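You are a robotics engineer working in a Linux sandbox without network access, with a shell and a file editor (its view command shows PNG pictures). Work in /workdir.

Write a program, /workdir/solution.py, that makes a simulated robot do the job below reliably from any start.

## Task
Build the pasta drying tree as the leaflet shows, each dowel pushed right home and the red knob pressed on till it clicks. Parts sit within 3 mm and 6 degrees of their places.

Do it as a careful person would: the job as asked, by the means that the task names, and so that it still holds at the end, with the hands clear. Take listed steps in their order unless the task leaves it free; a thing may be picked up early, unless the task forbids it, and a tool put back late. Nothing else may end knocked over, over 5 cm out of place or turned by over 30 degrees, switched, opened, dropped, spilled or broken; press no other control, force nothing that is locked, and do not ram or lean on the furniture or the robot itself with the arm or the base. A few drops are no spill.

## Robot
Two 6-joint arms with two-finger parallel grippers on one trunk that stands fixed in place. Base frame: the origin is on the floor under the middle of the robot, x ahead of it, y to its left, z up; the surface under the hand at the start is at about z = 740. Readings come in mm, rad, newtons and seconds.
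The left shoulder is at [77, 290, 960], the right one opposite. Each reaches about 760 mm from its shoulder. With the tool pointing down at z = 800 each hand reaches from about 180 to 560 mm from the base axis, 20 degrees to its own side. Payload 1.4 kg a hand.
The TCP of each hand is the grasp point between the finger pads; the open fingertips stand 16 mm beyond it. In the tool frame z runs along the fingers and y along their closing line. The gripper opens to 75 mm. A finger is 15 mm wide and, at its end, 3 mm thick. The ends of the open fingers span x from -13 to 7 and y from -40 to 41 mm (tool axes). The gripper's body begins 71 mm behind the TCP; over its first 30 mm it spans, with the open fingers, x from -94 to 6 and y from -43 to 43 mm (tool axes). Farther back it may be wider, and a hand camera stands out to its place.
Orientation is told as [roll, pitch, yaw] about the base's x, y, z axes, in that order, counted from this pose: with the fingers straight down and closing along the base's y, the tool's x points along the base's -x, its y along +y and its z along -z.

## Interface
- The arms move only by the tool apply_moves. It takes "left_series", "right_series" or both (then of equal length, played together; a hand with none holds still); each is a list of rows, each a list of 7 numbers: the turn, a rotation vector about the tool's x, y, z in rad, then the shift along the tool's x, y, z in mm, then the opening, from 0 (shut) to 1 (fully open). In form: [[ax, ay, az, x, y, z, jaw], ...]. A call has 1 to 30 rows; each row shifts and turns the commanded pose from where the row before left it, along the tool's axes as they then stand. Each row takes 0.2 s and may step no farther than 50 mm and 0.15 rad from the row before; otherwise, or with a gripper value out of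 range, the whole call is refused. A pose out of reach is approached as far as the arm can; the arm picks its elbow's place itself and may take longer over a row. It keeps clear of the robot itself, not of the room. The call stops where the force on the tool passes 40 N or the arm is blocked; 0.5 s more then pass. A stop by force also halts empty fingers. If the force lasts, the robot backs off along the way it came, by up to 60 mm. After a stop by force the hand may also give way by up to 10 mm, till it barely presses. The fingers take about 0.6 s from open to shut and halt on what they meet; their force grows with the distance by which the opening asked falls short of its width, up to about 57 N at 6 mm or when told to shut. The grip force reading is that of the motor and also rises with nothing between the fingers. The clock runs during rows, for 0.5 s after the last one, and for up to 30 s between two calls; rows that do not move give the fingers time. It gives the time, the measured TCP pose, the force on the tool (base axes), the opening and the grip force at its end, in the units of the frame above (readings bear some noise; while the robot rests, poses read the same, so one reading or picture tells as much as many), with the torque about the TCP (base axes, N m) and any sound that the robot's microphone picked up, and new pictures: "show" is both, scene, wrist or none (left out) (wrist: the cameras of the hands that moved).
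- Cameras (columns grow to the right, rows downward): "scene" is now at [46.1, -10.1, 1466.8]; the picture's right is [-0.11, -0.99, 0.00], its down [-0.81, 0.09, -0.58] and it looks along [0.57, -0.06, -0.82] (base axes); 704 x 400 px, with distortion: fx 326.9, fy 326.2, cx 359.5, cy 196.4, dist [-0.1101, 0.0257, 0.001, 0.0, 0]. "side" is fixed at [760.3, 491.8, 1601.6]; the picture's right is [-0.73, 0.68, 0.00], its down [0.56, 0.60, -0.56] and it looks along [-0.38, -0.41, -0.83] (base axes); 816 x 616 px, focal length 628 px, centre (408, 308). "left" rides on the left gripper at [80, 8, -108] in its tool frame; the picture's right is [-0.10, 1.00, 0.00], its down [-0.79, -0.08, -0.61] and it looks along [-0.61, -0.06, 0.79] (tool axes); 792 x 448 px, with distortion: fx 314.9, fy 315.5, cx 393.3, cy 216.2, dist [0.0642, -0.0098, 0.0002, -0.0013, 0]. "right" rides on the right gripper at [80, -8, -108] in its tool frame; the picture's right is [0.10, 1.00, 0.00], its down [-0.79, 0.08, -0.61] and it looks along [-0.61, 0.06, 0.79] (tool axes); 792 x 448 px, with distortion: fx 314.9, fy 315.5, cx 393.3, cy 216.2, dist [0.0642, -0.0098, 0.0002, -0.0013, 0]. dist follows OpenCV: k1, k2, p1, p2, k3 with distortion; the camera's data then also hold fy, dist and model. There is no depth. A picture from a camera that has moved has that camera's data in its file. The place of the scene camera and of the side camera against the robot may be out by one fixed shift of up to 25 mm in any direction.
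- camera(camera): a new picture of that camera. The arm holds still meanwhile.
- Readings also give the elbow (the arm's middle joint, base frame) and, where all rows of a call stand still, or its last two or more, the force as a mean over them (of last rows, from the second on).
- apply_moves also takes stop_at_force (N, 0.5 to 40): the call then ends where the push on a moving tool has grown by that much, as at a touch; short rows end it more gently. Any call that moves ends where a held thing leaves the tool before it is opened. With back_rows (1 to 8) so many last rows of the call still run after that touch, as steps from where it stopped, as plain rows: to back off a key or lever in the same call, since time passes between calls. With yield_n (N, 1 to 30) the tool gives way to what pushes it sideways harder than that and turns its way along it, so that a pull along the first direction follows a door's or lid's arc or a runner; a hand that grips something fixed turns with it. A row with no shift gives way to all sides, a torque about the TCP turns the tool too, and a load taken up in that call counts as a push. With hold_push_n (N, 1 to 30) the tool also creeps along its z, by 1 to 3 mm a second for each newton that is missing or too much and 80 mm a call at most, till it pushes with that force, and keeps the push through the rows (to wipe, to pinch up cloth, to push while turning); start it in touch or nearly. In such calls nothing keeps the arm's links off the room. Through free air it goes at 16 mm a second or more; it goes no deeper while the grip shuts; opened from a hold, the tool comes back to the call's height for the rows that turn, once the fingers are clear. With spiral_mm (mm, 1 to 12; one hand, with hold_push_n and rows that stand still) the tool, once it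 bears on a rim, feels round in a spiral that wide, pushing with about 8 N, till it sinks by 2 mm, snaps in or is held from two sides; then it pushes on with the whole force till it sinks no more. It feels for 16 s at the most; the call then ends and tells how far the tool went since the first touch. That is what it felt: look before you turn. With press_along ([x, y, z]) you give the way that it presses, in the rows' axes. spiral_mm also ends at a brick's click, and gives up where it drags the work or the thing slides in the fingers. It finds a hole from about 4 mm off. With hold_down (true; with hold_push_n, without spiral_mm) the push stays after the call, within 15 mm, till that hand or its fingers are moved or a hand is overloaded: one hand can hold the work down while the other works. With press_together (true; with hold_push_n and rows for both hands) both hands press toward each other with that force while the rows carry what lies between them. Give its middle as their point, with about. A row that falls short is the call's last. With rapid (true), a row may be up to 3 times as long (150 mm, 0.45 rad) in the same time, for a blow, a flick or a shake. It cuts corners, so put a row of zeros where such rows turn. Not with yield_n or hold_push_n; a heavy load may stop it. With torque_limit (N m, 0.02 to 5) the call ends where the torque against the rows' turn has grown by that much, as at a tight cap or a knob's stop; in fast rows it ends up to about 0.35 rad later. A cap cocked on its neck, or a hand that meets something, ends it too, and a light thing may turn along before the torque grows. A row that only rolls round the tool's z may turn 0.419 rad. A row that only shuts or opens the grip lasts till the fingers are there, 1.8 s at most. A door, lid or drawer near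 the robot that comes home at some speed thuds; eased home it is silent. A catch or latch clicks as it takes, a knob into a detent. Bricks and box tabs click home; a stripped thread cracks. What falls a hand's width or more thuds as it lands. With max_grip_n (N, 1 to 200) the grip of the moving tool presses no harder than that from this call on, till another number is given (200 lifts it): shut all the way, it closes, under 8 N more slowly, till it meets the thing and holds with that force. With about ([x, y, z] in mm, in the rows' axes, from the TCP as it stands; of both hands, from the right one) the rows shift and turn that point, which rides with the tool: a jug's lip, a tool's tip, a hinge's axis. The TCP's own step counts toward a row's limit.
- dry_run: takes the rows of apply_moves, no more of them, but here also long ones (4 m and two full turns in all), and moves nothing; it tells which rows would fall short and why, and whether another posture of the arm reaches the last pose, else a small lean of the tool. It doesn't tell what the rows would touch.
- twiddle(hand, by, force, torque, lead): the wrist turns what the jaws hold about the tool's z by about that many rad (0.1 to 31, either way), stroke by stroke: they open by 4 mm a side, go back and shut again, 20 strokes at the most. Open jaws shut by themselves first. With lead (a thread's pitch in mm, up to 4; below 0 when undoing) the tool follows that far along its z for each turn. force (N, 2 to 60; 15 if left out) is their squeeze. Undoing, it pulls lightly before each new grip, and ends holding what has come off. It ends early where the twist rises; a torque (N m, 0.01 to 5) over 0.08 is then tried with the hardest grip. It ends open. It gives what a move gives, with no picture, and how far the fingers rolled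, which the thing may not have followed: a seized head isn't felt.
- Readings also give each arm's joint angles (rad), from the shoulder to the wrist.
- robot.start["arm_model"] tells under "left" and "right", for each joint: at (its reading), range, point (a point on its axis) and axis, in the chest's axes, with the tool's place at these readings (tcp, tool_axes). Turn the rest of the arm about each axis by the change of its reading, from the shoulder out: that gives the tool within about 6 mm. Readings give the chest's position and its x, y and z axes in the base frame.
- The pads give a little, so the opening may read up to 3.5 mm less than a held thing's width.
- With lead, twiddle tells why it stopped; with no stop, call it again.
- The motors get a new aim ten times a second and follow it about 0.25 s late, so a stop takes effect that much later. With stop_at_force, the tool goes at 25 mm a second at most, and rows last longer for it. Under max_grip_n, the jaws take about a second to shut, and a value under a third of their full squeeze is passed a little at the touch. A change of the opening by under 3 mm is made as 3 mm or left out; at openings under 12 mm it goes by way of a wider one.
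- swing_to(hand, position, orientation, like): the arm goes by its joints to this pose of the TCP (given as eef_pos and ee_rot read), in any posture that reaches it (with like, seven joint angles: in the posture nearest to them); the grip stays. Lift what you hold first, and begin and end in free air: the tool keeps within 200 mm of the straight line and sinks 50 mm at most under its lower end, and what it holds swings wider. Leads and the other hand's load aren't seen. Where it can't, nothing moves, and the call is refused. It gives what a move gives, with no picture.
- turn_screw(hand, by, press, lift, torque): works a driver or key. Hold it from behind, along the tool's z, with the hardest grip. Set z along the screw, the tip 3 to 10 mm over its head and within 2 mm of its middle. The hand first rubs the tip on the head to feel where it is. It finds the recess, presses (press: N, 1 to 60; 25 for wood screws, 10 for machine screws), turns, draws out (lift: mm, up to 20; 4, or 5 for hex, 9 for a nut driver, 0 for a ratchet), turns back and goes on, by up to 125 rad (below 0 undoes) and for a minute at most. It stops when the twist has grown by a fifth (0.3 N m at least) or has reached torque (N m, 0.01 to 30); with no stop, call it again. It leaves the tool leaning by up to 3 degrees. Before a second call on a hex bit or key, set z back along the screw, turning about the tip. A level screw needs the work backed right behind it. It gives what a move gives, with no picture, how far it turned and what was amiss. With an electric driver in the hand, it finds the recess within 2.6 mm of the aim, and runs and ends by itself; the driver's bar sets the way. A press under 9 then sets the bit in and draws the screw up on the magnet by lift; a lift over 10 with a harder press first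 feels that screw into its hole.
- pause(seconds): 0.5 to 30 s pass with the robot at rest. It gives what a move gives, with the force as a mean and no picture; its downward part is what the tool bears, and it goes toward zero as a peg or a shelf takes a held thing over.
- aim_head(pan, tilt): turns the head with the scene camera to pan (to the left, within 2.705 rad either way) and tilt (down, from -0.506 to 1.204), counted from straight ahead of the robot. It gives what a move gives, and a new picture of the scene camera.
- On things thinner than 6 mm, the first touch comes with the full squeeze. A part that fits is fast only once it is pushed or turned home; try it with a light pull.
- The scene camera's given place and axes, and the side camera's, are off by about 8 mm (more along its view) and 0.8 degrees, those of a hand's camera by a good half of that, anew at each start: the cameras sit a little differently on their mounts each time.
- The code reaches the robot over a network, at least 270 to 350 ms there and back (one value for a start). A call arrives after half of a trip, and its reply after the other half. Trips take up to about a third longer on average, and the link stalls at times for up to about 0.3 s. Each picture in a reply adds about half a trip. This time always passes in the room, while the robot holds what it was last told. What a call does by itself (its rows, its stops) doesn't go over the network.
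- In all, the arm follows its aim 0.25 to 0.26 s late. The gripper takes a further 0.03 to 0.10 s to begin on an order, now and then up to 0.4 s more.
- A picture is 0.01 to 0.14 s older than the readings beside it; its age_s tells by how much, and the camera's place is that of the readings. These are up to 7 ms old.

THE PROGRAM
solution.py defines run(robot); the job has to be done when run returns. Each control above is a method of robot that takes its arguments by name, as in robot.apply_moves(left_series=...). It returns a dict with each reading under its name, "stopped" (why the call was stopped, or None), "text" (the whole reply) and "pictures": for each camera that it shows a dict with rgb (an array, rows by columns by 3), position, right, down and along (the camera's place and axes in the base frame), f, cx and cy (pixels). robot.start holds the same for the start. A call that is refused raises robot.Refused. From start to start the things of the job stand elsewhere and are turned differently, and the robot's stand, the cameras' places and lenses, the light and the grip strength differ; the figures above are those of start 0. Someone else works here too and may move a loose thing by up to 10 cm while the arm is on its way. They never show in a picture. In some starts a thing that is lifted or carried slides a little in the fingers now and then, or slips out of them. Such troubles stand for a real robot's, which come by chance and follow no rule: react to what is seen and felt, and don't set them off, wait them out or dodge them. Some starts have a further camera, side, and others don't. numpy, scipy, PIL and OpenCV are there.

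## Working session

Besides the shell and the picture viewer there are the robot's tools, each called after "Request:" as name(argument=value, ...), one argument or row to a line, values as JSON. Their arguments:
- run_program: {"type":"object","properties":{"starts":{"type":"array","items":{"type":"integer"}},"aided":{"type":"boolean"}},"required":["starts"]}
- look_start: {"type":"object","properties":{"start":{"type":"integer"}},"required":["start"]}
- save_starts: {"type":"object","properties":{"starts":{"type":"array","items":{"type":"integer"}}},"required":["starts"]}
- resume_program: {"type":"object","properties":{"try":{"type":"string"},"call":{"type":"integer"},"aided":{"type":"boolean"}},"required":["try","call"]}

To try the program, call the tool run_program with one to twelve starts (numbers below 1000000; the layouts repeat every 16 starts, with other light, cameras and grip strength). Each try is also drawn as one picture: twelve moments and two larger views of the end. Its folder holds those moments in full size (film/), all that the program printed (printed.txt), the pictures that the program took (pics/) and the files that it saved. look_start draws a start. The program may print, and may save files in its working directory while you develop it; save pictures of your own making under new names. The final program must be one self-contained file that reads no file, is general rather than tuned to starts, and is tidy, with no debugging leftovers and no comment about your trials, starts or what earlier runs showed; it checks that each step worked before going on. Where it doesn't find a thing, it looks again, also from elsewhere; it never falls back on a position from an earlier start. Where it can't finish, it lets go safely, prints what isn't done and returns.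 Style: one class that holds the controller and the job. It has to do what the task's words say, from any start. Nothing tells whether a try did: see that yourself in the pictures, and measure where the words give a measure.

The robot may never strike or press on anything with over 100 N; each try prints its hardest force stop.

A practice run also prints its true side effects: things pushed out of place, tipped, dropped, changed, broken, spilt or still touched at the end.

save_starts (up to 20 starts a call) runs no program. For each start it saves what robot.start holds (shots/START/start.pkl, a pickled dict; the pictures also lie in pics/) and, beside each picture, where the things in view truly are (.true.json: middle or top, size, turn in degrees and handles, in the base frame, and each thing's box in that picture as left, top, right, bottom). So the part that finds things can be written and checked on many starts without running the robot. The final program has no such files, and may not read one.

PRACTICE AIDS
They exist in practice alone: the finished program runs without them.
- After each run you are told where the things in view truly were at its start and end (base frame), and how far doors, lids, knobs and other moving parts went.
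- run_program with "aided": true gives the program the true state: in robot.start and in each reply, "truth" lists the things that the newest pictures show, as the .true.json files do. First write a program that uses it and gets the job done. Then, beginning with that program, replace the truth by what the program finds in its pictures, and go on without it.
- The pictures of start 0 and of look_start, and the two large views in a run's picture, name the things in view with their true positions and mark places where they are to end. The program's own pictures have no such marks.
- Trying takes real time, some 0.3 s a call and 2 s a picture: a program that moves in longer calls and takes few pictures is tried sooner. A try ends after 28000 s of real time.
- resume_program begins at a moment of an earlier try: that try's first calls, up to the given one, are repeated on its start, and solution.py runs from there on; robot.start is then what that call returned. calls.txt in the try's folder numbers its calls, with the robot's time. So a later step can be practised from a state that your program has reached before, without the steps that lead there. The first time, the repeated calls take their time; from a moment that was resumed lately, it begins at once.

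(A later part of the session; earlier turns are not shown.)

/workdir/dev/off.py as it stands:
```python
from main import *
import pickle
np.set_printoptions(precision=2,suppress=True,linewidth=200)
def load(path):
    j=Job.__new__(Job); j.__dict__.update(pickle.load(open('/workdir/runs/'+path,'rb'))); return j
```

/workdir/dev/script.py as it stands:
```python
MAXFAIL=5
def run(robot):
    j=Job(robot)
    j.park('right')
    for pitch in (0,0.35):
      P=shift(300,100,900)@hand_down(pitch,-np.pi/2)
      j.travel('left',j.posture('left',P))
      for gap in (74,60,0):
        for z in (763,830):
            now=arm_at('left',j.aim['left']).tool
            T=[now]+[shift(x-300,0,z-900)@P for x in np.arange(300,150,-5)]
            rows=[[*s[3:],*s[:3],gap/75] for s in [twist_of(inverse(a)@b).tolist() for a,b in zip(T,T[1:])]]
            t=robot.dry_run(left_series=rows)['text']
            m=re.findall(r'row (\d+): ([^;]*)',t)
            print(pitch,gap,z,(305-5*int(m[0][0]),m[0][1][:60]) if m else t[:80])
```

```bash
cd /workdir/dev/src; cat 70_* 75_*
```

```text
    # ------------------------------------------------------------------------------------------ getting ready

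    def get_ready(self):
        """Parks the hands, measures where their cameras sit, and finds the table."""
        for hand in HANDS:
            views = [view_of(hand, self.robot.start['pictures'][hand])]
            self.travel(hand, joints_at(hand, shift(z=20) @ glide(self.pose(f'{hand} hand'), PARK[hand], [0.5])[0]))
            views.append(self.photo(hand))
            self.park(hand)
            self.find_mount(hand, views + [self.photo(hand)])
        self.find_table(self.overview(0.0))
        self.survey()

    def overview(self, pan):
        view = view_of('scene', self.robot.aim_head(pan=pan, tilt=1.0)['pictures']['scene'])
        self.values['neck'] = view.given
        return view

    def survey(self):
        """Parks the free hands, and looks over the table till every part is found."""
        for hand in HANDS:
            self.park(hand)
        for pan in (0.0, -0.35, 0.35):
            view = self.overview(pan)
            self.doubt(self.see([view]), self.loose())
            self.pick_out(view)
            if not any(KINDS[name].tracked for name in self.lost):
                break
        if pan:
            self.overview(0.0)

    def glance(self):
        """Looks whether a loose part has been moved meanwhile, and if so, where to."""
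        self.doubt(self.see([self.photo('scene')]), self.loose())
        if any(KINDS[name].tracked for name in self.lost):
            self.survey()

    def free_hands(self):
        return [hand for hand in HANDS if hand not in self.taken]

    def inspect(self, name):
        """Takes a close look at a thing with a hand's camera."""
        middle = carry(self.pose(name), KINDS[name].middle)
        for hand in sorted(self.free_hands(), key=lambda hand: length(middle - SHOULDER[hand])):
            if length(self.pose(f'{OTHER[hand]} hand')[:3, 3] - middle) < 350:
                self.park(OTHER[hand])
            if self.watch(hand, middle + (0, 0, 0.5 * KINDS[name].middle[2]), 240, 0.45, self.riders(name)):
                view = self.photo(hand)
                self.jog(name, 4, 2)
                seen = self.see([view])
                if name in POSTS and seen.get(name, 0) > FOUND:
                    self.find_turn(name, [view])
                    seen = self.see([view], [name])
                if seen.get(name, 0) > FOUND:
                    self.unchecked.discard(name)
                    return
        self.lost.add(name)
        raise RuntimeError(f'the {KINDS[name].label} is not where it was')

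    def make_sure(self, name):
        """Sees to it that the place of a thing is known from close by."""
        if name not in self.things():
            self.survey()
        if name not in self.things():
            raise RuntimeError(f'the {KINDS[name].label} is nowhere to be seen')
        if name in self.unchecked:
            self.inspect(name)

    def follow(self, names, *cameras):
        """Looks, allowing for the named things' having slid a little. Gives those of them that are not to be found."""
        views = [self.photo(camera) for camera in cameras]
        carried = [name for name in names if self.parents[name] not in (None, *KINDS) and self.riders(name) == [name]]
        seen = self.see(views, [part for part in self.parts() if part not in carried])
        for name in [name for name in names if seen.get(name, 1) <= FOUND]:
            if self.parents[name] is None:
                self.jog(name, 10, 6)
            else:
                self.loosen(name, spread(6, 7))
            seen.update(self.see(views, self.riders(name)))
        seen.update({name: self.refit(name, views) for name in carried})
        return [name for name in names if seen.get(name, 1) <= FOUND]

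    def confirm(self, names, *cameras):
        """Looks, and gives up the step unless the named things are where they were thought to be."""
        missing = self.follow(names, *cameras)
        self.lost.update(name for name in missing if self.parents[name] is None)
        if missing:
            raise RuntimeError(f'the {KINDS[missing[0]].label} is not where it was')

    # ------------------------------------------------------------------------------------------ planning

    def ease(self, hand, holds, opening, layout, away, touch=()):
        """The cost of each of these poses for a hand that comes along its fingers, and can go by the vector away."""
        joints = self.posture(hand, np.array([holds, holds @ shift(z=-STAND_OFF), frame(away) @ holds]))
        costs, reached = np.full(holds.shape[:-2], np.inf), leeway(joints).min(0) > 0.02
        if reached.any():
            room = self.room(hand, joints[:2, reached], opening, layout, touch=touch).min(0)
            costs[reached] = np.where(room > 1, strain(joints[:, reached]).mean(0) + np.clip(10 - room, 0, None) / 10, np.inf)
        return costs

    def plan(self, name, goals, costs=0.0, away=LIFT * Z, hands=HANDS, grips=None, pose=None):
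        """The best hand and grip for taking a thing to one of the goals, or None. costs are added by goal and grip."""
        grips, twins, plans = grips or GRIPS[name], KINDS[name].twins, []
        pose = self.pose(name) if pose is None else pose
        for hand in [hand for hand in self.free_hands() if hand in hands]:
            taking = self.ease(hand, (pose @ twins)[:, None] @ grips.poses, grips.opening, {**self.layout(), name: pose}, LIFT * Z, [name])
            if np.isfinite(taking).any():
                putting = costs + self.ease(hand, goals[:, None] @ grips.poses, grips.opening, self.layout(name), away)
                totals = grips.costs + taking.min(0) + putting.min(0)
                best = np.argmin(totals)
                plans.append(Box(hand=hand, grip=grips.poses[best], width=grips.widths[best], opening=grips.opening, cost=totals[best],
                                 twin=twins[np.argmin(taking[:, best])], goal=np.argmin(putting[:, best])))
        return min((plan for plan in plans if np.isfinite(plan.cost)), key=lambda plan: plan.cost, default=None)

    def clearance(self, balls, layout):
        """How far sets of balls keep from the things of a layout and from the table's edge."""
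        gaps = [gap_to_box(balls, pose @ centre, half) for name, pose in layout.items() for centre, half in KINDS[name].boxes]
        return np.min(gaps + [(self.inside_table(balls) - balls[..., 3]).min(-1) + 20, gap_to_box(balls, *ROBOT_PLATE)], 0)

    def free_places(self, name):
        """Poses in which a thing can rest off the building site, the handiest first."""
        x, y, turns = mesh(np.arange(230, 560, 30), np.arange(-500, 301, 30), np.arange(0, 360, 30) * DEGREE)
        stance = STANCES[name][0][0]
        poses = shift(x, y, TABLE) @ spin(Z, turns) @ shift(*-carry(stance, KINDS[name].middle)[:2]) @ stance
        balls = place_balls(poses, KINDS[name].balls)
        room = self.clearance(balls, self.layout(name))
        free = (room > 30) & ((length(balls[..., :2] - self.site) - balls[..., 3]).min(-1) > KEEP_OFF.get(name, SITE_RADIUS) + 10)
        shoulder = SHOULDER[PUSHER if name in DOWELS else HOLDER]
        costs = (np.abs(length(np.c_[x, y] - shoulder[:2]) - 330) / 60 + np.clip(80 - room, 0, None) / 20
                 + length(np.c_[x, y] - self.pose(name)[:2, 3]) / 300)
        return poses[[k for k in np.argsort(costs, kind='stable') if free[k]]]

    # ------------------------------------------------------------------------------------------ carrying

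    def take_hold(self, name, plan):
        """Closes a hand on a thing, looking at it on the way in."""
        hand = plan.hand
        self.park(OTHER[hand])
        self.relabel(name, plan.twin)
        self.jaw[hand] = plan.opening
        self.travel(hand, self.posture(hand, self.pose(name) @ plan.grip @ shift(z=-STAND_OFF)))
        self.confirm([name], hand)
        self.slide(hand, self.pose(name) @ plan.grip @ shift(z=-22))
        self.confirm([name], hand)
        self.nudge(hand, self.pose(name) @ plan.grip, 1.2)
        self.taken[hand] = Box(name=name, plan=plan, origin=self.pose(name), join=None)
        self.set_jaws(hand, 0.0)
        if not self.holds(hand):
            raise RuntimeError(f'the fingers missed the {KINDS[name].label}')

    def holds(self, hand):
        width = self.taken[hand].plan.width
        return width - 5 < self.gap[hand] < width + 3

    def check_load(self, hand, *cameras):
        """Makes sure that a thing is still in the fingers, and measures how it lies in them."""
        name = self.taken[hand].name
        if not self.holds(hand):
            raise RuntimeError(f'the {KINDS[name].label} has slipped out')
        self.loosen(name, spread(1.5, 1.5))
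        self.confirm([name], *cameras)

    def can_put(self, hand, poses):
        """At which of these poses the hand can leave the thing that it holds, as that now lies in the fingers."""
        held = self.taken[hand]
        joints = self.posture(hand, self.holding(hand, poses))
        return self.room(hand, joints, held.plan.opening, self.layout(held.name)) > 0

    def check_grip(self, hand, pose):
        """Gives up the step if a thing has slid so far in the fingers that it cannot be put at this pose."""
        held = self.taken[hand]
        slid = twist_of(self.values[held.name] @ held.plan.grip)
        if length(slid * (1, 1, 1, 50, 50, 50)) > 6 and not self.can_put(hand, pose):
            raise RuntimeError(f'the {KINDS[held.name].label} has slid too far in the fingers')

    def pick_up(self, name, plan):
        self.take_hold(name, plan)
        self.hang(name, f'{plan.hand} hand')
        self.nudge(plan.hand, shift(z=LIFT) @ self.pose(f'{plan.hand} hand'), 5.0)
        self.check_load(plan.hand, plan.hand)

    def let_go(self, hand):
        """Opens the fingers and draws them back."""
        self.set_jaws(hand, self.taken.pop(hand).plan.opening)
        self.slide(hand, self.pose(f'{hand} hand') @ shift(z=-STAND_OFF), 20)
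        self.trim[hand] = np.zeros(6)

    def holding(self, hand, pose):
        """The pose of a hand at which the thing that it holds has this pose."""
        return pose @ inverse(self.values[self.taken[hand].name])

    def ground(self, name, pose):
        """Tells the filter that a thing now rests on the table, as high and as level as at this pose."""
        self.uproot(name, None)
        self.loosen(name, spread(2, 2))
        upright = np.abs(pose[2, :3]) > 0.7
        self.pin(name, None, pose, np.where(upright, 0.05, 1e3), np.where(upright, 1e3, 0.03))

    def set_down(self, hand, pose):
        """Puts a held thing down. One that has slid too far for that is righted by its touching down."""
        held = self.taken[hand]
        self.travel(hand, self.posture(hand, shift(z=LIFT) @ pose @ held.plan.grip))
        self.loosen(held.name, spread(1.5, 1.5))
        self.follow([held.name], hand)
        goal = self.holding(hand, pose) if self.can_put(hand, pose) else pose @ held.plan.grip
        self.nudge(hand, shift(z=6) @ goal, 1.5)
        self.slide(hand, shift(z=-3) @ goal, 5)
        self.follow([held.name], hand)
        self.ground(held.name, pose)
        self.let_go(hand)
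        self.confirm([held.name], hand)

    def is_handy(self, name, pose):
        """Whether a part that lay at this pose could be taken from there to where it belongs."""
        goals = shift(*self.site, TABLE + HEIGHTS[name]) @ SPINS if name in HEIGHTS else pose[None]
        hands = [PUSHER] if name in DOWELS else [HOLDER] if name == 'knob' else HANDS
        return self.plan(name, goals, hands=hands, pose=pose) is not None

    def put_aside(self, name):
        """Moves a thing to a free place, a handy one if possible."""
        self.make_sure(name)
        places = self.free_places(name)[:240]
        for first in range(0, len(places), 12):
            goals = places[first:first + 12]
            goals = goals[[self.is_handy(name, goal) for goal in goals]]
            plan = self.plan(name, goals) if len(goals) else None
            if plan:
                break
        else:
            goals = places
            plan = self.plan(name, goals) if len(goals) else None
        if plan is None:
            return self.tow(name)
        self.pick_up(name, plan)
        self.set_down(plan.hand, goals[plan.goal])

    def hooks(self, hand, name, end):
        """The best way for a fingertip to get behind one end of a bar and draw it nearer: its cost and its poses."""
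        pose, (centre, half) = self.pose(name), KINDS[name].boxes[0]
        outward = end * pose[:3, np.argmax(half)]
        far = np.cross(Z, outward) * np.sign(np.cross(Z, outward) @ (pose[:3, 3] - SHOULDER[hand]))
        corner = carry(pose, centre[:3, 3]) + half.max() * outward + np.median(half) * far
        insets, sides, yaws, pitches, rolls = mesh((-4, 0, 6, 15), (-1, 1), *(np.arange(*span) * DEGREE for span in (
            (-42, 43, 7), (30, 81, 5), (-75, 76, 15))))
        holds = (frame(corner + 16 * far - np.outer(insets, outward)) @ hand_down(pitches, heading(corner - SHOULDER[hand]) + yaws)
                 @ spin(Z, rolls) @ shift(-2, sides * (FULL_GAP / 2 + 1), -13))
        moves = np.array([14 * outward + LIFT * Z, 14 * outward, 0 * Z, -30 * far - 22 * outward, -130 * far - 50 * outward])
        reached = np.flatnonzero(leeway(self.posture(hand, frame(moves[:2, None]) @ holds)).min(0) > 0.03)
        reached = reached[self.room(hand, self.posture(hand, holds[reached]), FULL_GAP, {name: pose}) > 0]
        ways = frame(moves[:, None]) @ holds[reached]
        joints = self.posture(hand, ways)
        room = self.room(hand, joints, FULL_GAP, self.layout(name)).min(0)
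        costs = np.where(room > 4, strain(joints).mean(0) + np.clip(10 - room, 0, None) / 4 - insets[reached] / 5, np.inf)
        return (costs.min(), hand, inverse(pose) @ ways[:, np.argmin(costs)]) if len(costs) else (np.inf, hand, None)

    def tow(self, name):
        """Draws a bar that no hand can grip nearer, with a fingertip hooked behind one of its ends."""
        ways = [self.hooks(hand, name, end) for hand in self.free_hands() for end in (-1, 1) if name in ('foot', 'cross')]
        cost, hand, way = min(ways, key=lambda entry: entry[0], default=(np.inf, None, None))
        if not np.isfinite(cost):
            raise RuntimeError(f'no hand reaches the {KINDS[name].label}')
        self.park(OTHER[hand])
        self.jaw[hand] = FULL_GAP
        self.travel(hand, self.posture(hand, self.pose(name) @ way[0]))
        self.confirm([name], hand)
        self.nudge(hand, self.pose(name) @ way[1], 1.5)
        self.confirm([name], hand)
        way = self.pose(name) @ way
        self.lost.add(name)
        for pose in (*way[2:], shift(z=LIFT) @ way[-1]):
            self.slide(hand, pose, 8)

    def fetch(self, name, goals, **options):
        """Picks a thing up with a grip that suits one of the goals; if need be it is first laid down more handily."""
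        for _ in range(5):
            self.make_sure(name)
            plan = self.plan(name, goals, **options)
            if plan:
                self.pick_up(name, plan)
                return plan
            self.put_aside(name)
        raise RuntimeError(f'there is no grip on the {KINDS[name].label}')
```

```bash
cd /workdir/dev/src; cat 80_* 85_* 90_*; cd ..; cat debug.py script_run.py
```

```text
    # ------------------------------------------------------------------------------------------ joining

    def miss(self, name, base, place):
        """How a part lies off a place on its base, along and about the axes of that place."""
        return twist_of(inverse(self.pose(base) @ place) @ self.pose(name))

    def is_home(self, name, base):
        miss = self.miss(name, base, self.seats[name])
        return length(miss[:2]) < 2.5 and -5 < miss[2] < 2.2 and length(miss[3:5]) < 4 * DEGREE

    def line_up(self, hand, name, base, place, tolerance):
        """Steers a held part to a place on its base, by what both hands' cameras see.

        Every try has the same run-up, so that the joints' friction repeats itself and can be trimmed away.
        """
        ends = self.posture(hand, self.holding(hand, self.pose(base) @ place @ shift(z=(0, 10))))
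        run_up = np.copysign(np.maximum(np.abs(ends[1] - ends[0]), 0.016), ends[1] - ends[0])
        for attempt in range(7):
            self.check_grip(hand, self.pose(base) @ self.seats[name])
            goal = self.posture(hand, self.holding(hand, self.pose(base) @ place))
            start = goal + self.trim[hand] - JOINT_FRICTION * np.sign(run_up) + run_up
            self.send({hand: np.vstack([self.paced(hand, start[None], 15), start - np.outer((0, 0.5, 1), run_up)])})
            self.trim[hand] = self.trim[hand] + np.clip(goal - self.joints[hand], -0.03, 0.03) / (attempt + 1.2)
            self.loosen(name, spread(0.2, 0.1))
            self.confirm([name, base], *HANDS)
            if length(self.miss(name, base, place) * (1, 1, 0.15, 20, 20, 20)) < tolerance * (1 + attempt / 10):
                break

    def feel(self, name, base):
        """Looks at a part that is being pushed, when it and its base may have given way. Gives how far it is from home."""
        if self.parents['foot'] is None:
            self.jog('foot', 0.5, 0.3)
        self.rattle()
        for hand in self.taken:
            self.loosen(f'{hand} hand', spread(1.5, 0.7))
            self.loosen(self.taken[hand].name, spread(0.5, 0.5))
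        self.confirm([name, base], *HANDS)
        return self.miss(name, base, self.seats[name])[2]

    def enter(self, hand, name, join):
        """Gets the end of a held part into its joint. If it stops on the rim, it backs off and aims a little aside."""
        seat = self.seats[name]
        for aside in ((0, 0), (0, 0), (0.7, 0), (-0.7, 0), (0, 0.7), (0, -0.7)):
            self.line_up(hand, name, join.base, shift(z=join.high) @ seat @ shift(*aside, join.depth + 6), join.play)
            axis = (self.pose(join.base) @ seat)[:3, 2]
            way = self.miss(name, join.base, seat)[2] - join.depth + 6
            for step in (way, 6):
                self.advance(hand, -step * axis)
                if self.feel(name, join.base) < join.depth - 3:
                    return
            self.advance(hand, (way + 10) * axis)
        raise RuntimeError(f'the {KINDS[name].label} does not go in')

    def press(self, hand, name, join, force):
        """Pushes a part home with a growing force; a hand that holds the base pushes back. Gives the force it took."""
        rest = self.pose(join.base)
        home, left = rest @ self.seats[name], self.miss(name, join.base, self.seats[name])[2]
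        forces = {each: -home[:3, 2] if each == hand else home[:3, 2] for each in self.taken}

        def postures(height):
            return {each: self.posture(each, self.holding(each, home @ shift(z=height) if each == hand else rest)) for each in forces}

        def there():
            return self.snapped if name == 'knob' else left <= 1.0

        while not there() and force <= STRONGEST_PUSH:
            self.lean(postures(max(left - 14, -3)), home[:3, 3], {each: force * way for each, way in forces.items()})
            before, left = left, self.feel(name, join.base)
            force += 0.0 if before - left > 5 or there() else 2.0 if before - left > 1.5 else 3.0
        pressed, firm = postures(-2), min(STRONGEST_PUSH, max(join.firm, force + 4))
        self.hang(name, join.base)
        self.lean(pressed, home[:3, 3], {each: firm * way for each, way in forces.items()})
        self.relax()
        return force

    def mount(self, name, join, costs=0.0, hands=HANDS, force=0.0):
        """Fetches a part and puts it on; one that is on but not home is only pushed again. Gives the force it took."""
        base = join.base
        seats = self.pose(base) @ join.seats
        if self.parents.get(name) == base and name in self.things():
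            plan = self.plan(name, (self.pose(base) @ self.seats[name])[None], away=np.zeros(3), hands=hands)
            if plan is None:
                raise RuntimeError(f'there is no grip on the {KINDS[name].label}')
            self.take_hold(name, Box(**{**vars(plan), 'twin': frame()}))
            self.hang(name, f'{plan.hand} hand')
        else:
            plan = self.fetch(name, seats, costs=costs, away=(join.depth + 35) * seats[0, :3, 2], hands=hands)
            self.seats[name] = join.seats[plan.goal]
            self.travel(plan.hand, self.posture(plan.hand, self.holding(plan.hand, seats[plan.goal] @ shift(z=join.depth + 35))))
        hand, seat = plan.hand, self.seats[name]
        self.taken[hand].join, self.snapped = join, False
        if OTHER[hand] not in self.taken:
            self.watch(OTHER[hand], carry(self.pose(base) @ seat, join.depth * Z), 190, 0.7, [name, base], join.depth + 45)
        self.check_load(hand, *HANDS)
        if self.miss(name, base, seat)[2] > join.depth:
            self.enter(hand, name, join)
        force = self.press(hand, name, join, force)
        self.loosen(name, spread(1.0, 1.0))
        self.let_go(hand)
        self.confirm([name, base], *HANDS)
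        if not self.is_home(name, base):
            raise RuntimeError(f'the {KINDS[name].label} is not home')
        self.pin(name, base, seat, (0.3, 0.3, 0.6), (0.6, 0.6, 1.5))
        return force

    # ------------------------------------------------------------------------------------------ the dowels

    def turn_tree(self, hole):
        """Turns the tree, stroke by stroke, till a hole faces the pushing hand, and takes hold of the post behind it."""
        for _ in range(8):
            now = self.pose('drilled')
            turn = wrapped(PUSH_HEADING - heading((now @ MOUTHS[hole])[:3, 2]))
            faces, back = abs(turn) < 9 * DEGREE, self.site - now[:2, 3]
            stroke = 0.0 if faces else np.clip(1.05 * turn, -52 * DEGREE, 52 * DEGREE)
            goal = shift(*back * min(1.0, 8 / max(length(back), 1e-3))) @ now @ spin(Z, stroke)
            if HOLDER not in self.taken:
                plan = self.plan('drilled', goal[None], away=np.zeros(3), hands=[HOLDER], grips=steadying_grips([hole] if faces else range(8)))
                if plan is None:
                    raise RuntimeError('there is no grip on the tree')
                self.take_hold('drilled', plan)
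                self.uproot('drilled', f'{HOLDER} hand')
                self.rattle()
                self.check_load(HOLDER, HOLDER)
                if faces:
                    return
            self.slide(HOLDER, self.holding(HOLDER, goal))
            self.relax()
            self.release_tree()
        raise RuntimeError('the tree does not turn')

    def release_tree(self):
        self.rattle()
        now = self.pose('foot')
        self.ground('foot', shift(*now[:2, 3], TABLE) @ spin(Z, heading(now[:3, 0])))
        self.let_go(HOLDER)
        self.confirm(['drilled'], HOLDER)

    def pushing_costs(self, seats, grips):
        """For each seat and grip: how far the pusher's joints give, and how much the two arms' aims would clash."""
        joints = self.posture(PUSHER, seats[:, None] @ grips.poses)
        costs, reached = np.full(joints.shape[:-1], np.inf), leeway(joints) > 0
        joints, point, force = joints[reached], seats[0, :3, 3], STRONGEST_PUSH * seats[0, :3, 2]
        leads = {PUSHER: self.lead(PUSHER, joints, point, -force), HOLDER: self.lead(HOLDER, self.joints[HOLDER], point, force)}
        gaps = [gap_to_balls(hand_balls(arm_at(PUSHER, joints + share * leads[PUSHER]).tool, grips.opening * (share == 0)),
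                             hand_balls(arm_at(HOLDER, self.joints[HOLDER] + share * leads[HOLDER]).tool, self.gap[HOLDER]))
                for share in np.linspace(0, 1, 9)]
        costs[reached] = (6 * np.abs(leads[PUSHER]).max(-1) + np.clip(-5 - np.min(gaps, 0), 0, None) / 6 + np.clip(25 - gaps[0], 0, None) / 6
                          + 10 * np.clip(-0.1 - leeway(joints + leads[PUSHER]), 0, None))
        return costs

    def add_dowel(self, hole):
        if HOLDER not in self.taken:
            self.make_sure('foot')
            self.clear_site()
        spare = [name for name in DOWELS if name in self.things() and self.parents[name] is None]
        if self.filled.get(hole) not in self.things() or self.filled[hole] in spare:
            if not spare:
                raise RuntimeError('no dowel is to be seen')
            self.filled[hole] = min(spare, key=lambda name: length(carry(self.pose(name), DOWEL.middle) - SHOULDER[PUSHER]))
            self.make_sure(self.filled[hole])
        self.turn_tree(hole)
        join = DOWEL_JOINS[hole]
        costs = self.pushing_costs(self.pose('drilled') @ join.seats, GRIPS[DOWELS[0]])
        self.dowel_force = self.mount(self.filled[hole], join, costs, [PUSHER], max(6.0, self.dowel_force - 2))
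        if hole == len(DOWELS) - 1:
            self.release_tree()

    # ------------------------------------------------------------------------------------------ the steps

    def choose_site(self):
        """Picks where the tree is to stand: handy for both arms, clear of the fixed things, with few parts in the way."""
        self.make_sure('foot')
        sites = np.column_stack(mesh(np.arange(360, 451, 10), np.arange(-140, 11, 10))).astype(float)
        middles = np.array([[[*site, TABLE, 0]] for site in sites])
        layout = self.layout()
        fixed = {name: pose for name, pose in layout.items() if name in ('rack', 'leaflet', *DOWELS)}
        costs = length((sites - BEST_SITE) / (30, 45)) ** 2 + np.clip(SITE_RADIUS - self.clearance(middles, fixed), 0, None) / 3
        for name, distance in KEEP_OFF.items():
            costs += 0.4 * (length(sites - layout[name][:2, 3]) < distance)
        self.site = sites[np.argmin(costs)]

    def clear_site(self, *but):
        """Moves the loose parts that are in the tree's way, or that would be out of reach once it stands."""
        for name in [name for name in self.loose() if name not in ('foot', 'cross', *but)]:
            pose = self.pose(name)
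            if name in DOWELS and pose[2, 3] > TABLE + RACK_HEIGHT - 5:
                continue
            distance = length(carry(pose, KINDS[name].balls[:, :3])[:, :2] - self.site).min()
            if distance < KEEP_OFF.get(name, SITE_RADIUS) or not self.is_handy(name, pose):
                self.put_aside(name)

    def lay_foot(self):
        """Clears the site and lays the foot bar on it."""
        for name in ('cross', *POSTS, 'knob'):
            if name not in self.things():
                self.make_sure(name)
        self.choose_site()
        self.clear_site()
        turns = np.arange(0, 360, 10) * DEGREE
        goals = shift(*self.site, TABLE) @ spin(Z, turns)
        if self.clearance(place_balls(goals, FOOT.balls), self.layout('foot')).max() < 20:
            self.put_aside('cross')
        room = self.clearance(place_balls(goals, FOOT.balls), self.layout('foot'))
        costs = np.where(room > 15, np.clip(50 - room, 0, None) / 25 + 0.5 * np.cos(turns - PUSH_HEADING) ** 2, np.inf)
        plan = self.fetch('foot', goals, costs=costs[:, None])
        self.set_down(plan.hand, goals[plan.goal])

    def add_part(self, name):
        self.glance()
        self.make_sure('foot')
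        if name == 'cross' and name in self.loose() and length(self.pose('foot')[:2, 3] - self.site) > 25:
            self.lay_foot()
        self.clear_site(name)
        costs = 0.0
        if name == 'drilled':
            holes = self.pose('plain') @ JOINS[name].seats @ MOUTHS[0]
            costs = 0.3 * np.abs(wrapped(heading(holes[:, :3, 2]) - PUSH_HEADING))[:, None]
        self.mount(name, JOINS[name], costs)

    def steps(self):
        steps = [('finding the parts', self.get_ready), ('the foot bar', self.lay_foot)]
        steps += [(f'the {KINDS[name].label}', partial(self.add_part, name)) for name in ('cross', *POSTS)]
        steps += [(f'dowel {hole + 1}', partial(self.add_dowel, hole)) for hole in range(8)]
        return steps + [('the knob', partial(self.add_part, 'knob'))]

    def give_back(self, hand):
        """Lets go of a thing where that is safe: on the table, in its joint, or back where it was taken from."""
        name, join = self.taken[hand].name, self.taken[hand].join
        miss = self.miss(name, join.base, self.seats[name]) if join else np.full(6, np.inf)
        entered = join.depth - miss[2] if length(miss[:2]) < 6 else -np.inf
        if self.parents[name] != f'{hand} hand':
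            self.let_go(hand)
        elif self.riders(name) != [name]:
            self.release_tree()
        elif entered > 11 or not self.holds(hand):
            self.hang(name, join.base if entered > 3 else None)
            self.loosen(name, spread(2, 2))
            self.lost.update([] if entered > 3 else [name])
            self.let_go(hand)
        else:
            if entered > -30:
                self.taken[hand].join = None
                self.advance(hand, (entered + 35) * (self.pose(join.base) @ self.seats[name])[:3, 2])
            self.set_down(hand, self.taken[hand].origin)

    def recover(self):
        """Frees both hands after a failed step, and looks anew where everything is."""
        self.relax()
        for hand in (PUSHER, HOLDER):
            if hand in self.taken:
                self.give_back(hand)
            self.withdraw(hand)
        self.unchecked.update(self.loose())
        self.survey()

    def attempt(self, label, step):
        for tried in range(TRIES):
            try:
                if tried:
                    self.recover()
                step()
                return True
            except Exception as trouble:
                print(f'Trouble with {label}: {trouble}')
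        return False

    def finish(self):
        """Leaves the hands empty and clear of the work."""
        if self.taken:
            self.recover()
        for hand in HANDS:
            self.park(hand)

    def run(self):
        steps = self.steps()
        for number, (label, step) in enumerate(steps):
            if not self.attempt(label, step):
                print('Not done: ' + ', '.join(label for label, _ in steps[number:]) + '.')
                break
        self.attempt('clearing the hands', self.finish)


def run(robot):
    Job(robot).run()

import pickle, time, traceback, resource
np.set_printoptions(precision=2, suppress=True, linewidth=200)
TRUE = {'pegged foot bar': 'foot', 'cross bar': 'cross', 'plain post': 'plain', 'drilled post': 'drilled', 'top knob': 'knob'}


class Spy:
    def __init__(s, robot, job):
        s.robot, s.job, s.start, s.calls, s.Refused, s.pics = robot, job, robot.start, 0, robot.Refused, []
        s.truth, s.clock = robot.start.get('truth'), 0

    def __getattr__(s, name):
        def call(**k):
            r = getattr(s.robot, name)(**k)
            s.calls += 1
            s.clock = r.get('clock', s.clock)
            if r.get('truth'):
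                s.truth = r['truth']
            for cam, p in r.get('pictures', {}).items():
                s.pics.append((s.calls, cam))
                if False:
                    pickle.dump(dict(picture=p, truth=r.get('truth'), state=s.job.state()), open(f'pic_{s.job.base + s.calls:04d}_{cam}.pkl', 'wb'))
            if r.get('stopped') or any(w in r.get('text', '').lower() for w in ('sound', 'click', 'thud', 'heard', 'short')):
                s.job.note('TEXT', [l for l in r['text'].split('\n') if not l.startswith(('left_', 'right_', 'chest', 'head', 'clock', 'left joints', 'right joints'))])
            return r
        return call


class Debug(Job):
    def __init__(s, robot, path=None):
        s.file, s.base = open('notes.txt', 'w'), 0
        if path:
            s.robot = Spy(robot, s); s.restore('/workdir/runs/' + path)
        else:
            super().__init__(Spy(robot, s))

    def state(s):
        return {k: v for k, v in s.__dict__.items() if k not in ('robot', 'file', 'recover', 'steps')}

    def checkpoint(s, tag):
        if not hasattr(s, 'aim'): return
        state = s.state(); state['base'] = s.base + s.robot.calls
        pickle.dump(state, open(f'state_{state["base"]:04d}.pkl', 'wb'))
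        s.note('CHECKPOINT', tag)

    def restore(s, path):
        s.__dict__.update(pickle.load(open(path, 'rb')))

    def note(s, *a):
        print(f'[{s.base + s.robot.calls} {s.robot.clock:.0f}s]', *a, file=s.file, flush=True)

    def support(s, name, sights):
        v = s.sup[name] = super().support(name, sights)
        return v

    def see(s, views, names=None):
        t = time.time(); s.sup = {}
        n = s.base + s.robot.calls; s.count = s.count + 1 if s.__dict__.get('seen_at') == n else 1; s.seen_at = n
        packed = [{**vars(v), 'tone': None, 'image': cv2.imencode('.png', np.clip(v.image + 0.5, 0, 255).astype(np.uint8), [16, 1])[1]} for v in views]
        pickle.dump(dict(state=s.state(), views=packed, names=names, truth=s.robot.truth), open(f'see_{n:04d}_{s.count}.pkl', 'wb'))
        seen = super().see(views, names)
        s.note('see', ''.join(v.camera[0] for v in views), ' '.join(f'{n.replace("dowel ", "d")}={100*v:.0f}' for n, v in sorted(s.sup.items())),
               'MISSED' * any(v <= FOUND for v in seen.values()), *[n.replace('dowel ', 'd') for n in seen if seen[n] <= FOUND], f'{time.time() - t:.1f}s')
        return seen

    def follow(s, names, *cameras):
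        s.asked = names; before = {n: s.values[n] for n in names}
        missing = super().follow(names, *cameras); s.asked = None
        for n in names:
            d = twist_of(inverse(before[n]) @ s.values[n])
            if length(d * (1, 1, 1, 80, 80, 0)) > 5 and s.parents[n]:
                s.note('SLID', n, d[:3].round(1), np.degrees(d[3:]).round(1), f'{s.sup.get(n, -1):.2f}')
        return missing

    def refit(s, name, views):
        s.merits = []; t = time.time(); v = super().refit(name, views)
        s.note('refit', name, f'{v:.2f} merit', ' '.join(f'{100*m:.0f}' for m in s.merits), f'{time.time() - t:.1f}s')
        return v

    def merit(s, sights):
        s.merits.append(Job.merit(sights)); return s.merits[-1]

    def tow(s, name):
        s.note('TOW', name); super().tow(name); s.note('true', [t for t in s.robot.truth or [] if TRUE.get(t['name']) == name])

    def miss(s, name, base, place):
        m = super().miss(name, base, place)
        if name in DOWELS:
            R = (s.pose(base) @ place)[:3, :3]; U = np.c_[Z, np.cross(R[:, 2], Z), R[:, 2]].T @ R
        else:
            U = np.eye(3)
        text = f'miss {name} {(U @ m[:3]).round(1)} {np.degrees(U @ m[3:]).round(1)}'
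        if text != s.__dict__.get('said'):
            s.note(text); s.said = text
        return m

    def attempt(s, label, step):
        s.note('STEP', label); s.checkpoint(label); t = time.time()
        def traced(f):
            def g():
                try:
                    f()
                except Exception as e:
                    s.fails = s.__dict__.get('fails', 0) + 1
                    s.note('FAIL', label, repr(e), ' < '.join(f'{x.name}:{x.lineno}' for x in traceback.extract_tb(e.__traceback__)[:0:-1][:7]))
                    s.checkpoint('failed')
                    if s.fails > MAXFAIL or not isinstance(e, RuntimeError):
                        raise SystemExit
                    raise
            return g
        s.recover = traced(lambda: Job.recover(s))
        ok = super().attempt(label, traced(step))
        del s.recover
        s.note('DONE', label, ok, f'{time.time() - t:.0f}s real', f'{time.process_time():.0f}s cpu', f'{resource.getrusage(0).ru_maxrss // 1024}MB')
        return ok

    def take_hold(s, name, plan):
        g = plan.grip
        d = f'p{np.degrees(np.arcsin(-g[2,2])):.0f}@{g[2,3]:.0f}' if name in DOWELS else f'p{np.degrees(np.arccos(-g[2,2])):.0f} {g[:3,3].round()}'
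        s.note('GRIP', name, plan.hand, d, f'cost {plan.cost:.1f}')
        super().take_hold(name, plan)
        s.note('gap', s.gap[plan.hand])

    def lean(s, postures, point, forces):
        super().lean(postures, point, forces)
        if any(length(f) for f in forces.values()):
            s.note('lean', ' '.join(f'{h} {length(f):.0f} felt {s.force[h] @ unit(f + 1e-9):.0f} err {np.abs(s.aim[h] - s.joints[h]).max():.2f}' for h, f in forces.items()))

    def feel(s, name, base):
        z = super().feel(name, base)
        s.note('true', s.depth(name, base))
        return z

    def depth(s, name, base):
        T = s.robot.truth or []
        post = [t for t in T if t['name'] == 'drilled post']
        if name in DOWELS and post:
            mine = carry(s.pose(name), DOWEL.middle)
            d = min((t for t in T if t['name'] == 'dowel'), key=lambda t: length(t['centre'] - mine), default=None)
            return d and f"r {length((np.array(d['centre']) - post[0]['centre'])[:2]):.1f} tilt {d['tilt']} post {post[0]['centre']} {post[0]['tilt']}"
        return s.true(name, base)

    def true(s, name, base='foot'):
        T = {TRUE.get(t['name']): t for t in s.robot.truth or []}
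        if name in T and base in T:
            return f"{np.array(T[name]['centre']) - T[base]['centre']} z{T[name]['foot_top_z']} yaw{T[name]['yaw'] - T[base]['yaw']} tilt{T[name]['tilt']}"

    def errors(s):
        out = []
        for t in s.robot.truth or []:
            name = TRUE.get(t['name'])
            if name in s.things():
                P = s.pose(name); c = carry(P, np.array([0, 0, t['size'][2] / 2]))
                out.append(f"{name} {c - t['centre']} {wrapped(np.degrees(heading(P[:3, 0])) - t['yaw'], 360 if name == 'drilled' else 180):.1f} tilt{t['tilt']}")
        s.note('errors', ' | '.join(out))


exec(open('/workdir/dev/script.py').read())
MAXFAIL = 5
RESUME = None
def run(robot):
    j = Debug(robot, RESUME and RESUME[0])
    if RESUME:
        label = RESUME[1].lstrip('!'); j.fails = 0
        steps = j.steps(); steps = steps[[l for l, _ in steps].index(label):]
        if RESUME[1][0] == '!':
            steps = [('recover', lambda: Job.recover(j))] + steps
        j.steps = lambda: steps
    try:
        j.run()
    except SystemExit:
        pass
```

```bash
cd /workdir; cat dev/ed.py dev/fake.py dev/forces.py; ls runs | tail -20; du -sh runs; df -h /workdir | tail -1
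```

```text
import glob
def _p(path):
    return (glob.glob(f'/workdir/dev/src/{path}*.py') or ['/workdir/dev/'+path])[0]
def sub(path, old, new, count=1):
    path=_p(path)
    s=open(path).read(); assert old in s,(path,old[:70]); open(path,'w').write(s.replace(old,new,count))
def between(path, a, b, new):
    path=_p(path)
    s=open(path).read(); i=s.index(a); j=s.index(b,i) if b else len(s); open(path,'w').write(s[:i]+new+s[j:])
"""planning-only simulation with perfect knowledge"""
import sys,time,traceback
from off import *
from lay import truth
TRUE = {'pegged foot bar': 'foot', 'cross bar': 'cross', 'plain post': 'plain', 'drilled post': 'drilled', 'top knob': 'knob','dowel rest':'rack'}
class Fake(Job):
    def __init__(s,n,seed=None):
        start=pickle.load(open(f'/workdir/shots/{n}/start.pkl','rb'))
        super().__init__(Box(start=start)); s.n=n; s.log=[]; s.rng=np.random.default_rng(seed or 0); s.seed=seed
        k=0; T=truth(n)
        for t in T:
            name=TRUE.get(t['name']); P=shift(*t['centre'][:2],TABLE)@spin(Z,t['yaw']*DEGREE)
            if t['name']=='dowel': name=DOWELS[k]; k+=1; P=P@shift(-95,0,21)@LAID
            if name: s.put(name,None,P,spread(1,1)); s.lost.discard(name)
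        x0=min(t['centre'][0] for t in T)-60; s.table=ConvexHull([(x0,-600),(x0,600),(x0+700,600),(x0+700,-600)]).equations
        R=s.pose('rack'); s.put('leaflet',None,shift(R[0,3]+215,R[1,3]-30,TABLE),spread(1,1)); s.lost.discard('leaflet')
        if seed:
            for h in HANDS: s.values[h+' arm']=s.rng.normal(0,1.5*DEGREE,6)
    def scene_view(s,start):
        v=view_of('scene',start['pictures']['scene']); s.values['neck']=v.given; return v
    def get_ready(s):
        for h in HANDS: s.park(h)
    def send(s,ways,**o):
        for h,w in ways.items():
            s.aim[h]=w[-1]; s.joints[h]=w[-1]-s.trim[h]
            s.gap[h]=s.jaw[h] if h not in s.taken or s.jaw[h]>0 else s.taken[h].plan.width-1
        return {'text':''}
    def nudge(s,h,p,t=0): s.slide(h,p)
    def confirm(s,*a): pass
    def loosen(s,*a): pass
    def pin(s,*a): pass
    def is_home(s,*a): return True
    def ground(s,name,pose): s.uproot(name,None); s.values[name]=pose
    def survey(s): pass
    def glance(s): pass
    def follow(s,*a): return []
    def inspect(s,name): s.unchecked.discard(name)
    def watch(s,*a,**k):
        ok=super().watch(*a,**k)
        if not ok: s.log.append('NOWATCH')
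        return ok
    def enter(s,hand,name,join): s.slide(hand,s.holding(hand,s.pose(join.base)@s.seats[name]@shift(z=join.depth-4)))
    def press(s,hand,name,join,force=0):
        s.slide(hand,s.holding(hand,s.pose(join.base)@s.seats[name])); s.joints[hand]=s.posture(hand,s.holding(hand,s.pose(join.base)@s.seats[name])); s.hang(name,join.base); return 10
    def take_hold(s,name,plan):
        g=plan.grip; 
        if name in DOWELS: d=f'p{np.degrees(np.arcsin(-g[2,2])):.0f}@{g[2,3]:.0f}'
        else: d=f'p{np.degrees(np.arccos(-g[2,2])):.0f}'
        s.log.append(f'{name.replace("dowel ","d")}:{plan.hand[0]}{d}c{plan.cost:.1f}' if not (name=='drilled' and s.parents[name]) else f'T{d}')
        super().take_hold(name,plan)
    def tow(s,name):
        P=s.pose(name); s.log.append('TOW '+name); super().tow(name); s.lost.discard(name)
        s.values[name]=shift(-25,0,0)@P@spin(Z,0.6*np.sign(max(HANDS,key=lambda h:s.pose(h+' hand')[0,3])=='left' or -1))
    def attempt(s,label,step):
        try: step(); return True
        except RuntimeError as e:
            s.log.append(f'FAIL {label}: {e}'); s.tb=traceback.format_exc(); return False
if __name__=='__main__':
    for n in map(int,sys.argv[1:]):
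        t=time.time(); j=Fake(n%16,n//16); 
        try: j.run()
        except Exception: j.log.append(traceback.format_exc()[-100:].replace('\n',' '))
        print(n,j.site,f'{time.time()-t:.0f}s',' '.join(j.log),flush=True)
import re,sys,glob
for d in sorted(glob.glob(f'/workdir/runs/{sys.argv[1]}_start*'),key=lambda s:int(s.split('start')[1])):
    out=[];cur=None;f=0;est=None
    for l in open(d+'/notes.txt'):
        if 'STEP' in l:
            cur=[] if 'dowel' in l else None
            if cur is not None: out.append(cur)
            f=0
        if cur is None: continue
        m=re.search(r'lean right (\d+)',l)
        if m: f=int(m[1])
        m=re.search(r'miss dowel \d \[([^\]]*)\]',l)
        if m: est=float(m[1].split()[2])
        m=re.search(r'true r ([\d.]+)',l)
        if m and f: cur.append(f'{f}:{float(m[1])-84.3:.0f}'+(f'({est:.0f})' if abs(est-float(m[1])+84.3)>2 else ''))
    print(d.split('/')[-1]); [print('   ',' '.join(c)) for c in out]
031_start1
032_start0
032_start1
032_start2
032_start3
032_start5
032_start9
033_start1
033_start10
033_start11
033_start13
033_start14
033_start3
033_start4
033_start5
033_start6
033_start7
033_start8
033_start9
035_start4
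5.6G	runs
/dev/vda        252G  8.7G   73G  11% /
```

```bash
cd /workdir/dev; python3 forces.py 033; grep -h FAIL ../runs/033_start*/notes.txt | cut -c1-200
```

```text
033_start1
    6:4 6:-0
    6:1
    6:-1
    6:22 8:20 10:14 10:9 10:6 12:-1
    10:22 12:22 15:20 17:14 17:8 17:7 20:0
    18:0(4) 18:-1(3) 21:-1(3) 24:-0(3) 27:-0(2) 30:-0(2) 33:-0
    
    32:-0
033_start3
    6:2 6:-0
    6:1 6:-0
    
033_start4
033_start5
    6:23 8:23 11:23 14:23 17:19 19:8 19:1
    17:3 17:0
    15:7 15:0
    13:12 13:-1
    11:20 13:12 13:4 13:4 16:0
    14:9 14:0
    12:13 12:1 12:-1
    10:22 12:22 15:16 15:11 17:2 17:-1
033_start6
    6:1 6:-1
    6:-1 6:-0
    6:3 6:-0
    6:23(21) 8:22 11:20(18) 13:18 15:12(10) 15:7 17:2
    15:4 15:-1
    13:-0
    11:3 11:-1
    9:4 9:-0
033_start7
    6:23 8:22 11:23 14:22 17:16 19:4 19:-0
    17:19 17:13 17:8 19:-1
    17:13 17:-1
    15:16 15:9 15:4 15:2 18:-1
    16:8 16:-1
    14:13 14:2 14:-0
    12:22 14:22 17:17 19:9 19:2 19:1
    17:9 17:0
033_start8
    6:5 6:-1
    6:5 6:-1
    6:4 6:-1
    6:23 8:23(21) 11:21 14:20 16:14 16:7 16:7(5) 19:-0
    17:17(14) 17:8 17:5 19:0
    17:10 17:-0
    15:17 15:8 15:5 17:1
    15:12 15:-0
033_start9
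    6:22 8:23 11:23 14:22 17:14 17:14 20:13 23:12 26:11 29:10 31:-1
    29:-0
    27:-0
    25:5 25:1(-1)
    23:2
    21:5 21:-1
    19:18(16) 19:18 22:18 25:17 28:0
    17:0
033_start10
    6:5 6:-1
    6:4 6:-0
    6:4 6:-1
    6:4 6:-0
    6:3 6:-0
    6:22 9:22 12:19 14:10 14:4 14:3 17:-0
    15:14 15:-0
    13:22 15:20 17:15 19:5 19:2 21:-0
033_start11
    6:4 6:-0
    6:4 6:-1
    6:4 6:-1
    6:7 6:-1
    6:3 6:-1
    6:2 6:-0
    6:22 8:22 11:21 14:18 16:10 16:5 18:-0
    16:17 16:8 16:2 16:2 19:-0
033_start13
    6:1 6:1
    6:2 6:-1
    6:2 6:-1
    6:-0
    6:-0
    6:5 6:-0
    6:-0
    6:22 9:20 11:14 11:9 13:1
033_start14
    6:24 8:24 11:20 13:12 13:7 13:5 16:0
    14:1 14:-0
    12:-0
    10:0
    8:-0
    6:20 8:17 10:7 10:4 12:-0
    10:19 10:10 10:4 10:4 13:-0
    11:8(5) 11:1(-3)
[204 372s] FAIL dowel 1 RuntimeError('stopped in row 5 (left hand): the held thing left the tool; the commanded pose is now the measured one') send:1101 < travel:1124 < mount:1579 < add_dowel:1654
[616 1134s] FAIL dowel 7 RuntimeError('the dowel is not home') mount:1592 < add_dowel:1654
[637 1188s] FAIL dowel 7 RuntimeError('the dowel is not where it was') confirm:1295 < take_hold:1349 < take_hold:1892 < mount:1574 < add_dowel:1654
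[718 1364s] FAIL dowel 8 RuntimeError('stopped in row 5 (left hand): the arm was blocked; the commanded pose is now the measured one') send:1101 < lean:1162 < lean:1896 < press:1562 < mount:1587 < add
[753 1442s] FAIL dowel 8 RuntimeError('stopped in row 22 (left hand): the arm was blocked; the commanded pose is now the measured one') send:1101 < lean:1162 < lean:1896 < press:1562 < mount:1587 < ad
[788 1520s] FAIL dowel 8 RuntimeError('stopped in row 22 (left hand): the arm was blocked; the commanded pose is now the measured one') send:1101 < lean:1162 < lean:1896 < press:1562 < mount:1587 < ad
[141 216s] FAIL the cross bar RuntimeError('the cross bar is not where it was') confirm:1295 < feel:1527 < feel:1901 < press:1558 < mount:1587 < add_part:1708
[329 588s] FAIL dowel 3 RuntimeError('stopped in row 2 (left hand): the arm was blocked (forearm on something outside); the commanded pose is now the measured one') send:1101 < nudge:1142 < take_hold:
[359 654s] FAIL dowel 3 RuntimeError('the fingers missed the dowel') take_hold:1356 < take_hold:1892 < pick_up:1384 < fetch:1486 < mount:1577 < add_dowel:1654
[388 724s] FAIL dowel 3 RuntimeError('stopped in row 2 (left hand): the arm was blocked (forearm on something outside); the commanded pose is now the measured one') send:1101 < nudge:1142 < take_hold:
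[416 789s] FAIL dowel 3 RuntimeError('stopped in row 5 (left hand): the arm was blocked (forearm on something outside); the commanded pose is now the measured one') send:1101 < slide:1131 < nudge:1136
[444 851s] FAIL dowel 3 RuntimeError('stopped in row 2 (left hand): the arm was blocked (forearm on something outside); the commanded pose is now the measured one') send:1101 < nudge:1142 < take_hold:
[477 923s] FAIL dowel 3 RuntimeError('the fingers missed the dowel') take_hold:1356 < take_hold:1892 < pick_up:1384 < fetch:1486 < mount:1577 < add_dowel:1654
[90 177s] FAIL the cross bar RuntimeError('no hand reaches the cross bar') tow:1468 < tow:1855 < put_aside:1440 < fetch:1488 < mount:1577 < add_part:1708
[99 210s] FAIL the cross bar RuntimeError('no hand reaches the cross bar') tow:1468 < tow:1855 < put_aside:1440 < fetch:1488 < mount:1577 < add_part:1708
[107 240s] FAIL the cross bar RuntimeError('no hand reaches the cross bar') tow:1468 < tow:1855 < put_aside:1440 < fetch:1488 < mount:1577 < add_part:1708
[115 270s] FAIL the cross bar RuntimeError('no hand reaches the cross bar') tow:1468 < tow:1855 < put_aside:1440 < fetch:1488 < mount:1577 < add_part:1708
[123 301s] FAIL the cross bar RuntimeError('no hand reaches the cross bar') tow:1468 < tow:1855 < put_aside:1440 < fetch:1488 < mount:1577 < add_part:1708
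[131 331s] FAIL the cross bar RuntimeError('no hand reaches the cross bar') tow:1468 < tow:1855 < put_aside:1440 < fetch:1488 < mount:1577 < add_part:1708
[741 1243s] FAIL the knob RuntimeError('the knob is not home') mount:1592 < add_part:1708
[749 1271s] FAIL the knob RuntimeError('there is no grip on the knob') mount:1573 < add_part:1708
[754 1285s] FAIL the knob RuntimeError('there is no grip on the knob') mount:1573 < add_part:1708
[759 1299s] FAIL the knob RuntimeError('there is no grip on the knob') mount:1573 < add_part:1708
[764 1312s] FAIL the knob RuntimeError('there is no grip on the knob') mount:1573 < add_part:1708
[769 1326s] FAIL the knob RuntimeError('there is no grip on the knob') mount:1573 < add_part:1708
[229 407s] FAIL dowel 1 RuntimeError('the fingers missed the dowel') take_hold:1356 < take_hold:1892 < pick_up:1384 < fetch:1486 < mount:1577 < add_dowel:1654
[721 1383s] FAIL the knob RuntimeError('the knob is not home') mount:1592 < add_part:1708
[695 1310s] FAIL dowel 5 RuntimeError('the dowel is not home') mount:1592 < add_dowel:1654
[872 1670s] FAIL dowel 7 RuntimeError('the dowel is not home') mount:1592 < add_dowel:1654
[908 1753s] FAIL dowel 7 RuntimeError('the dowel is not home') mount:1592 < add_dowel:1654
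```

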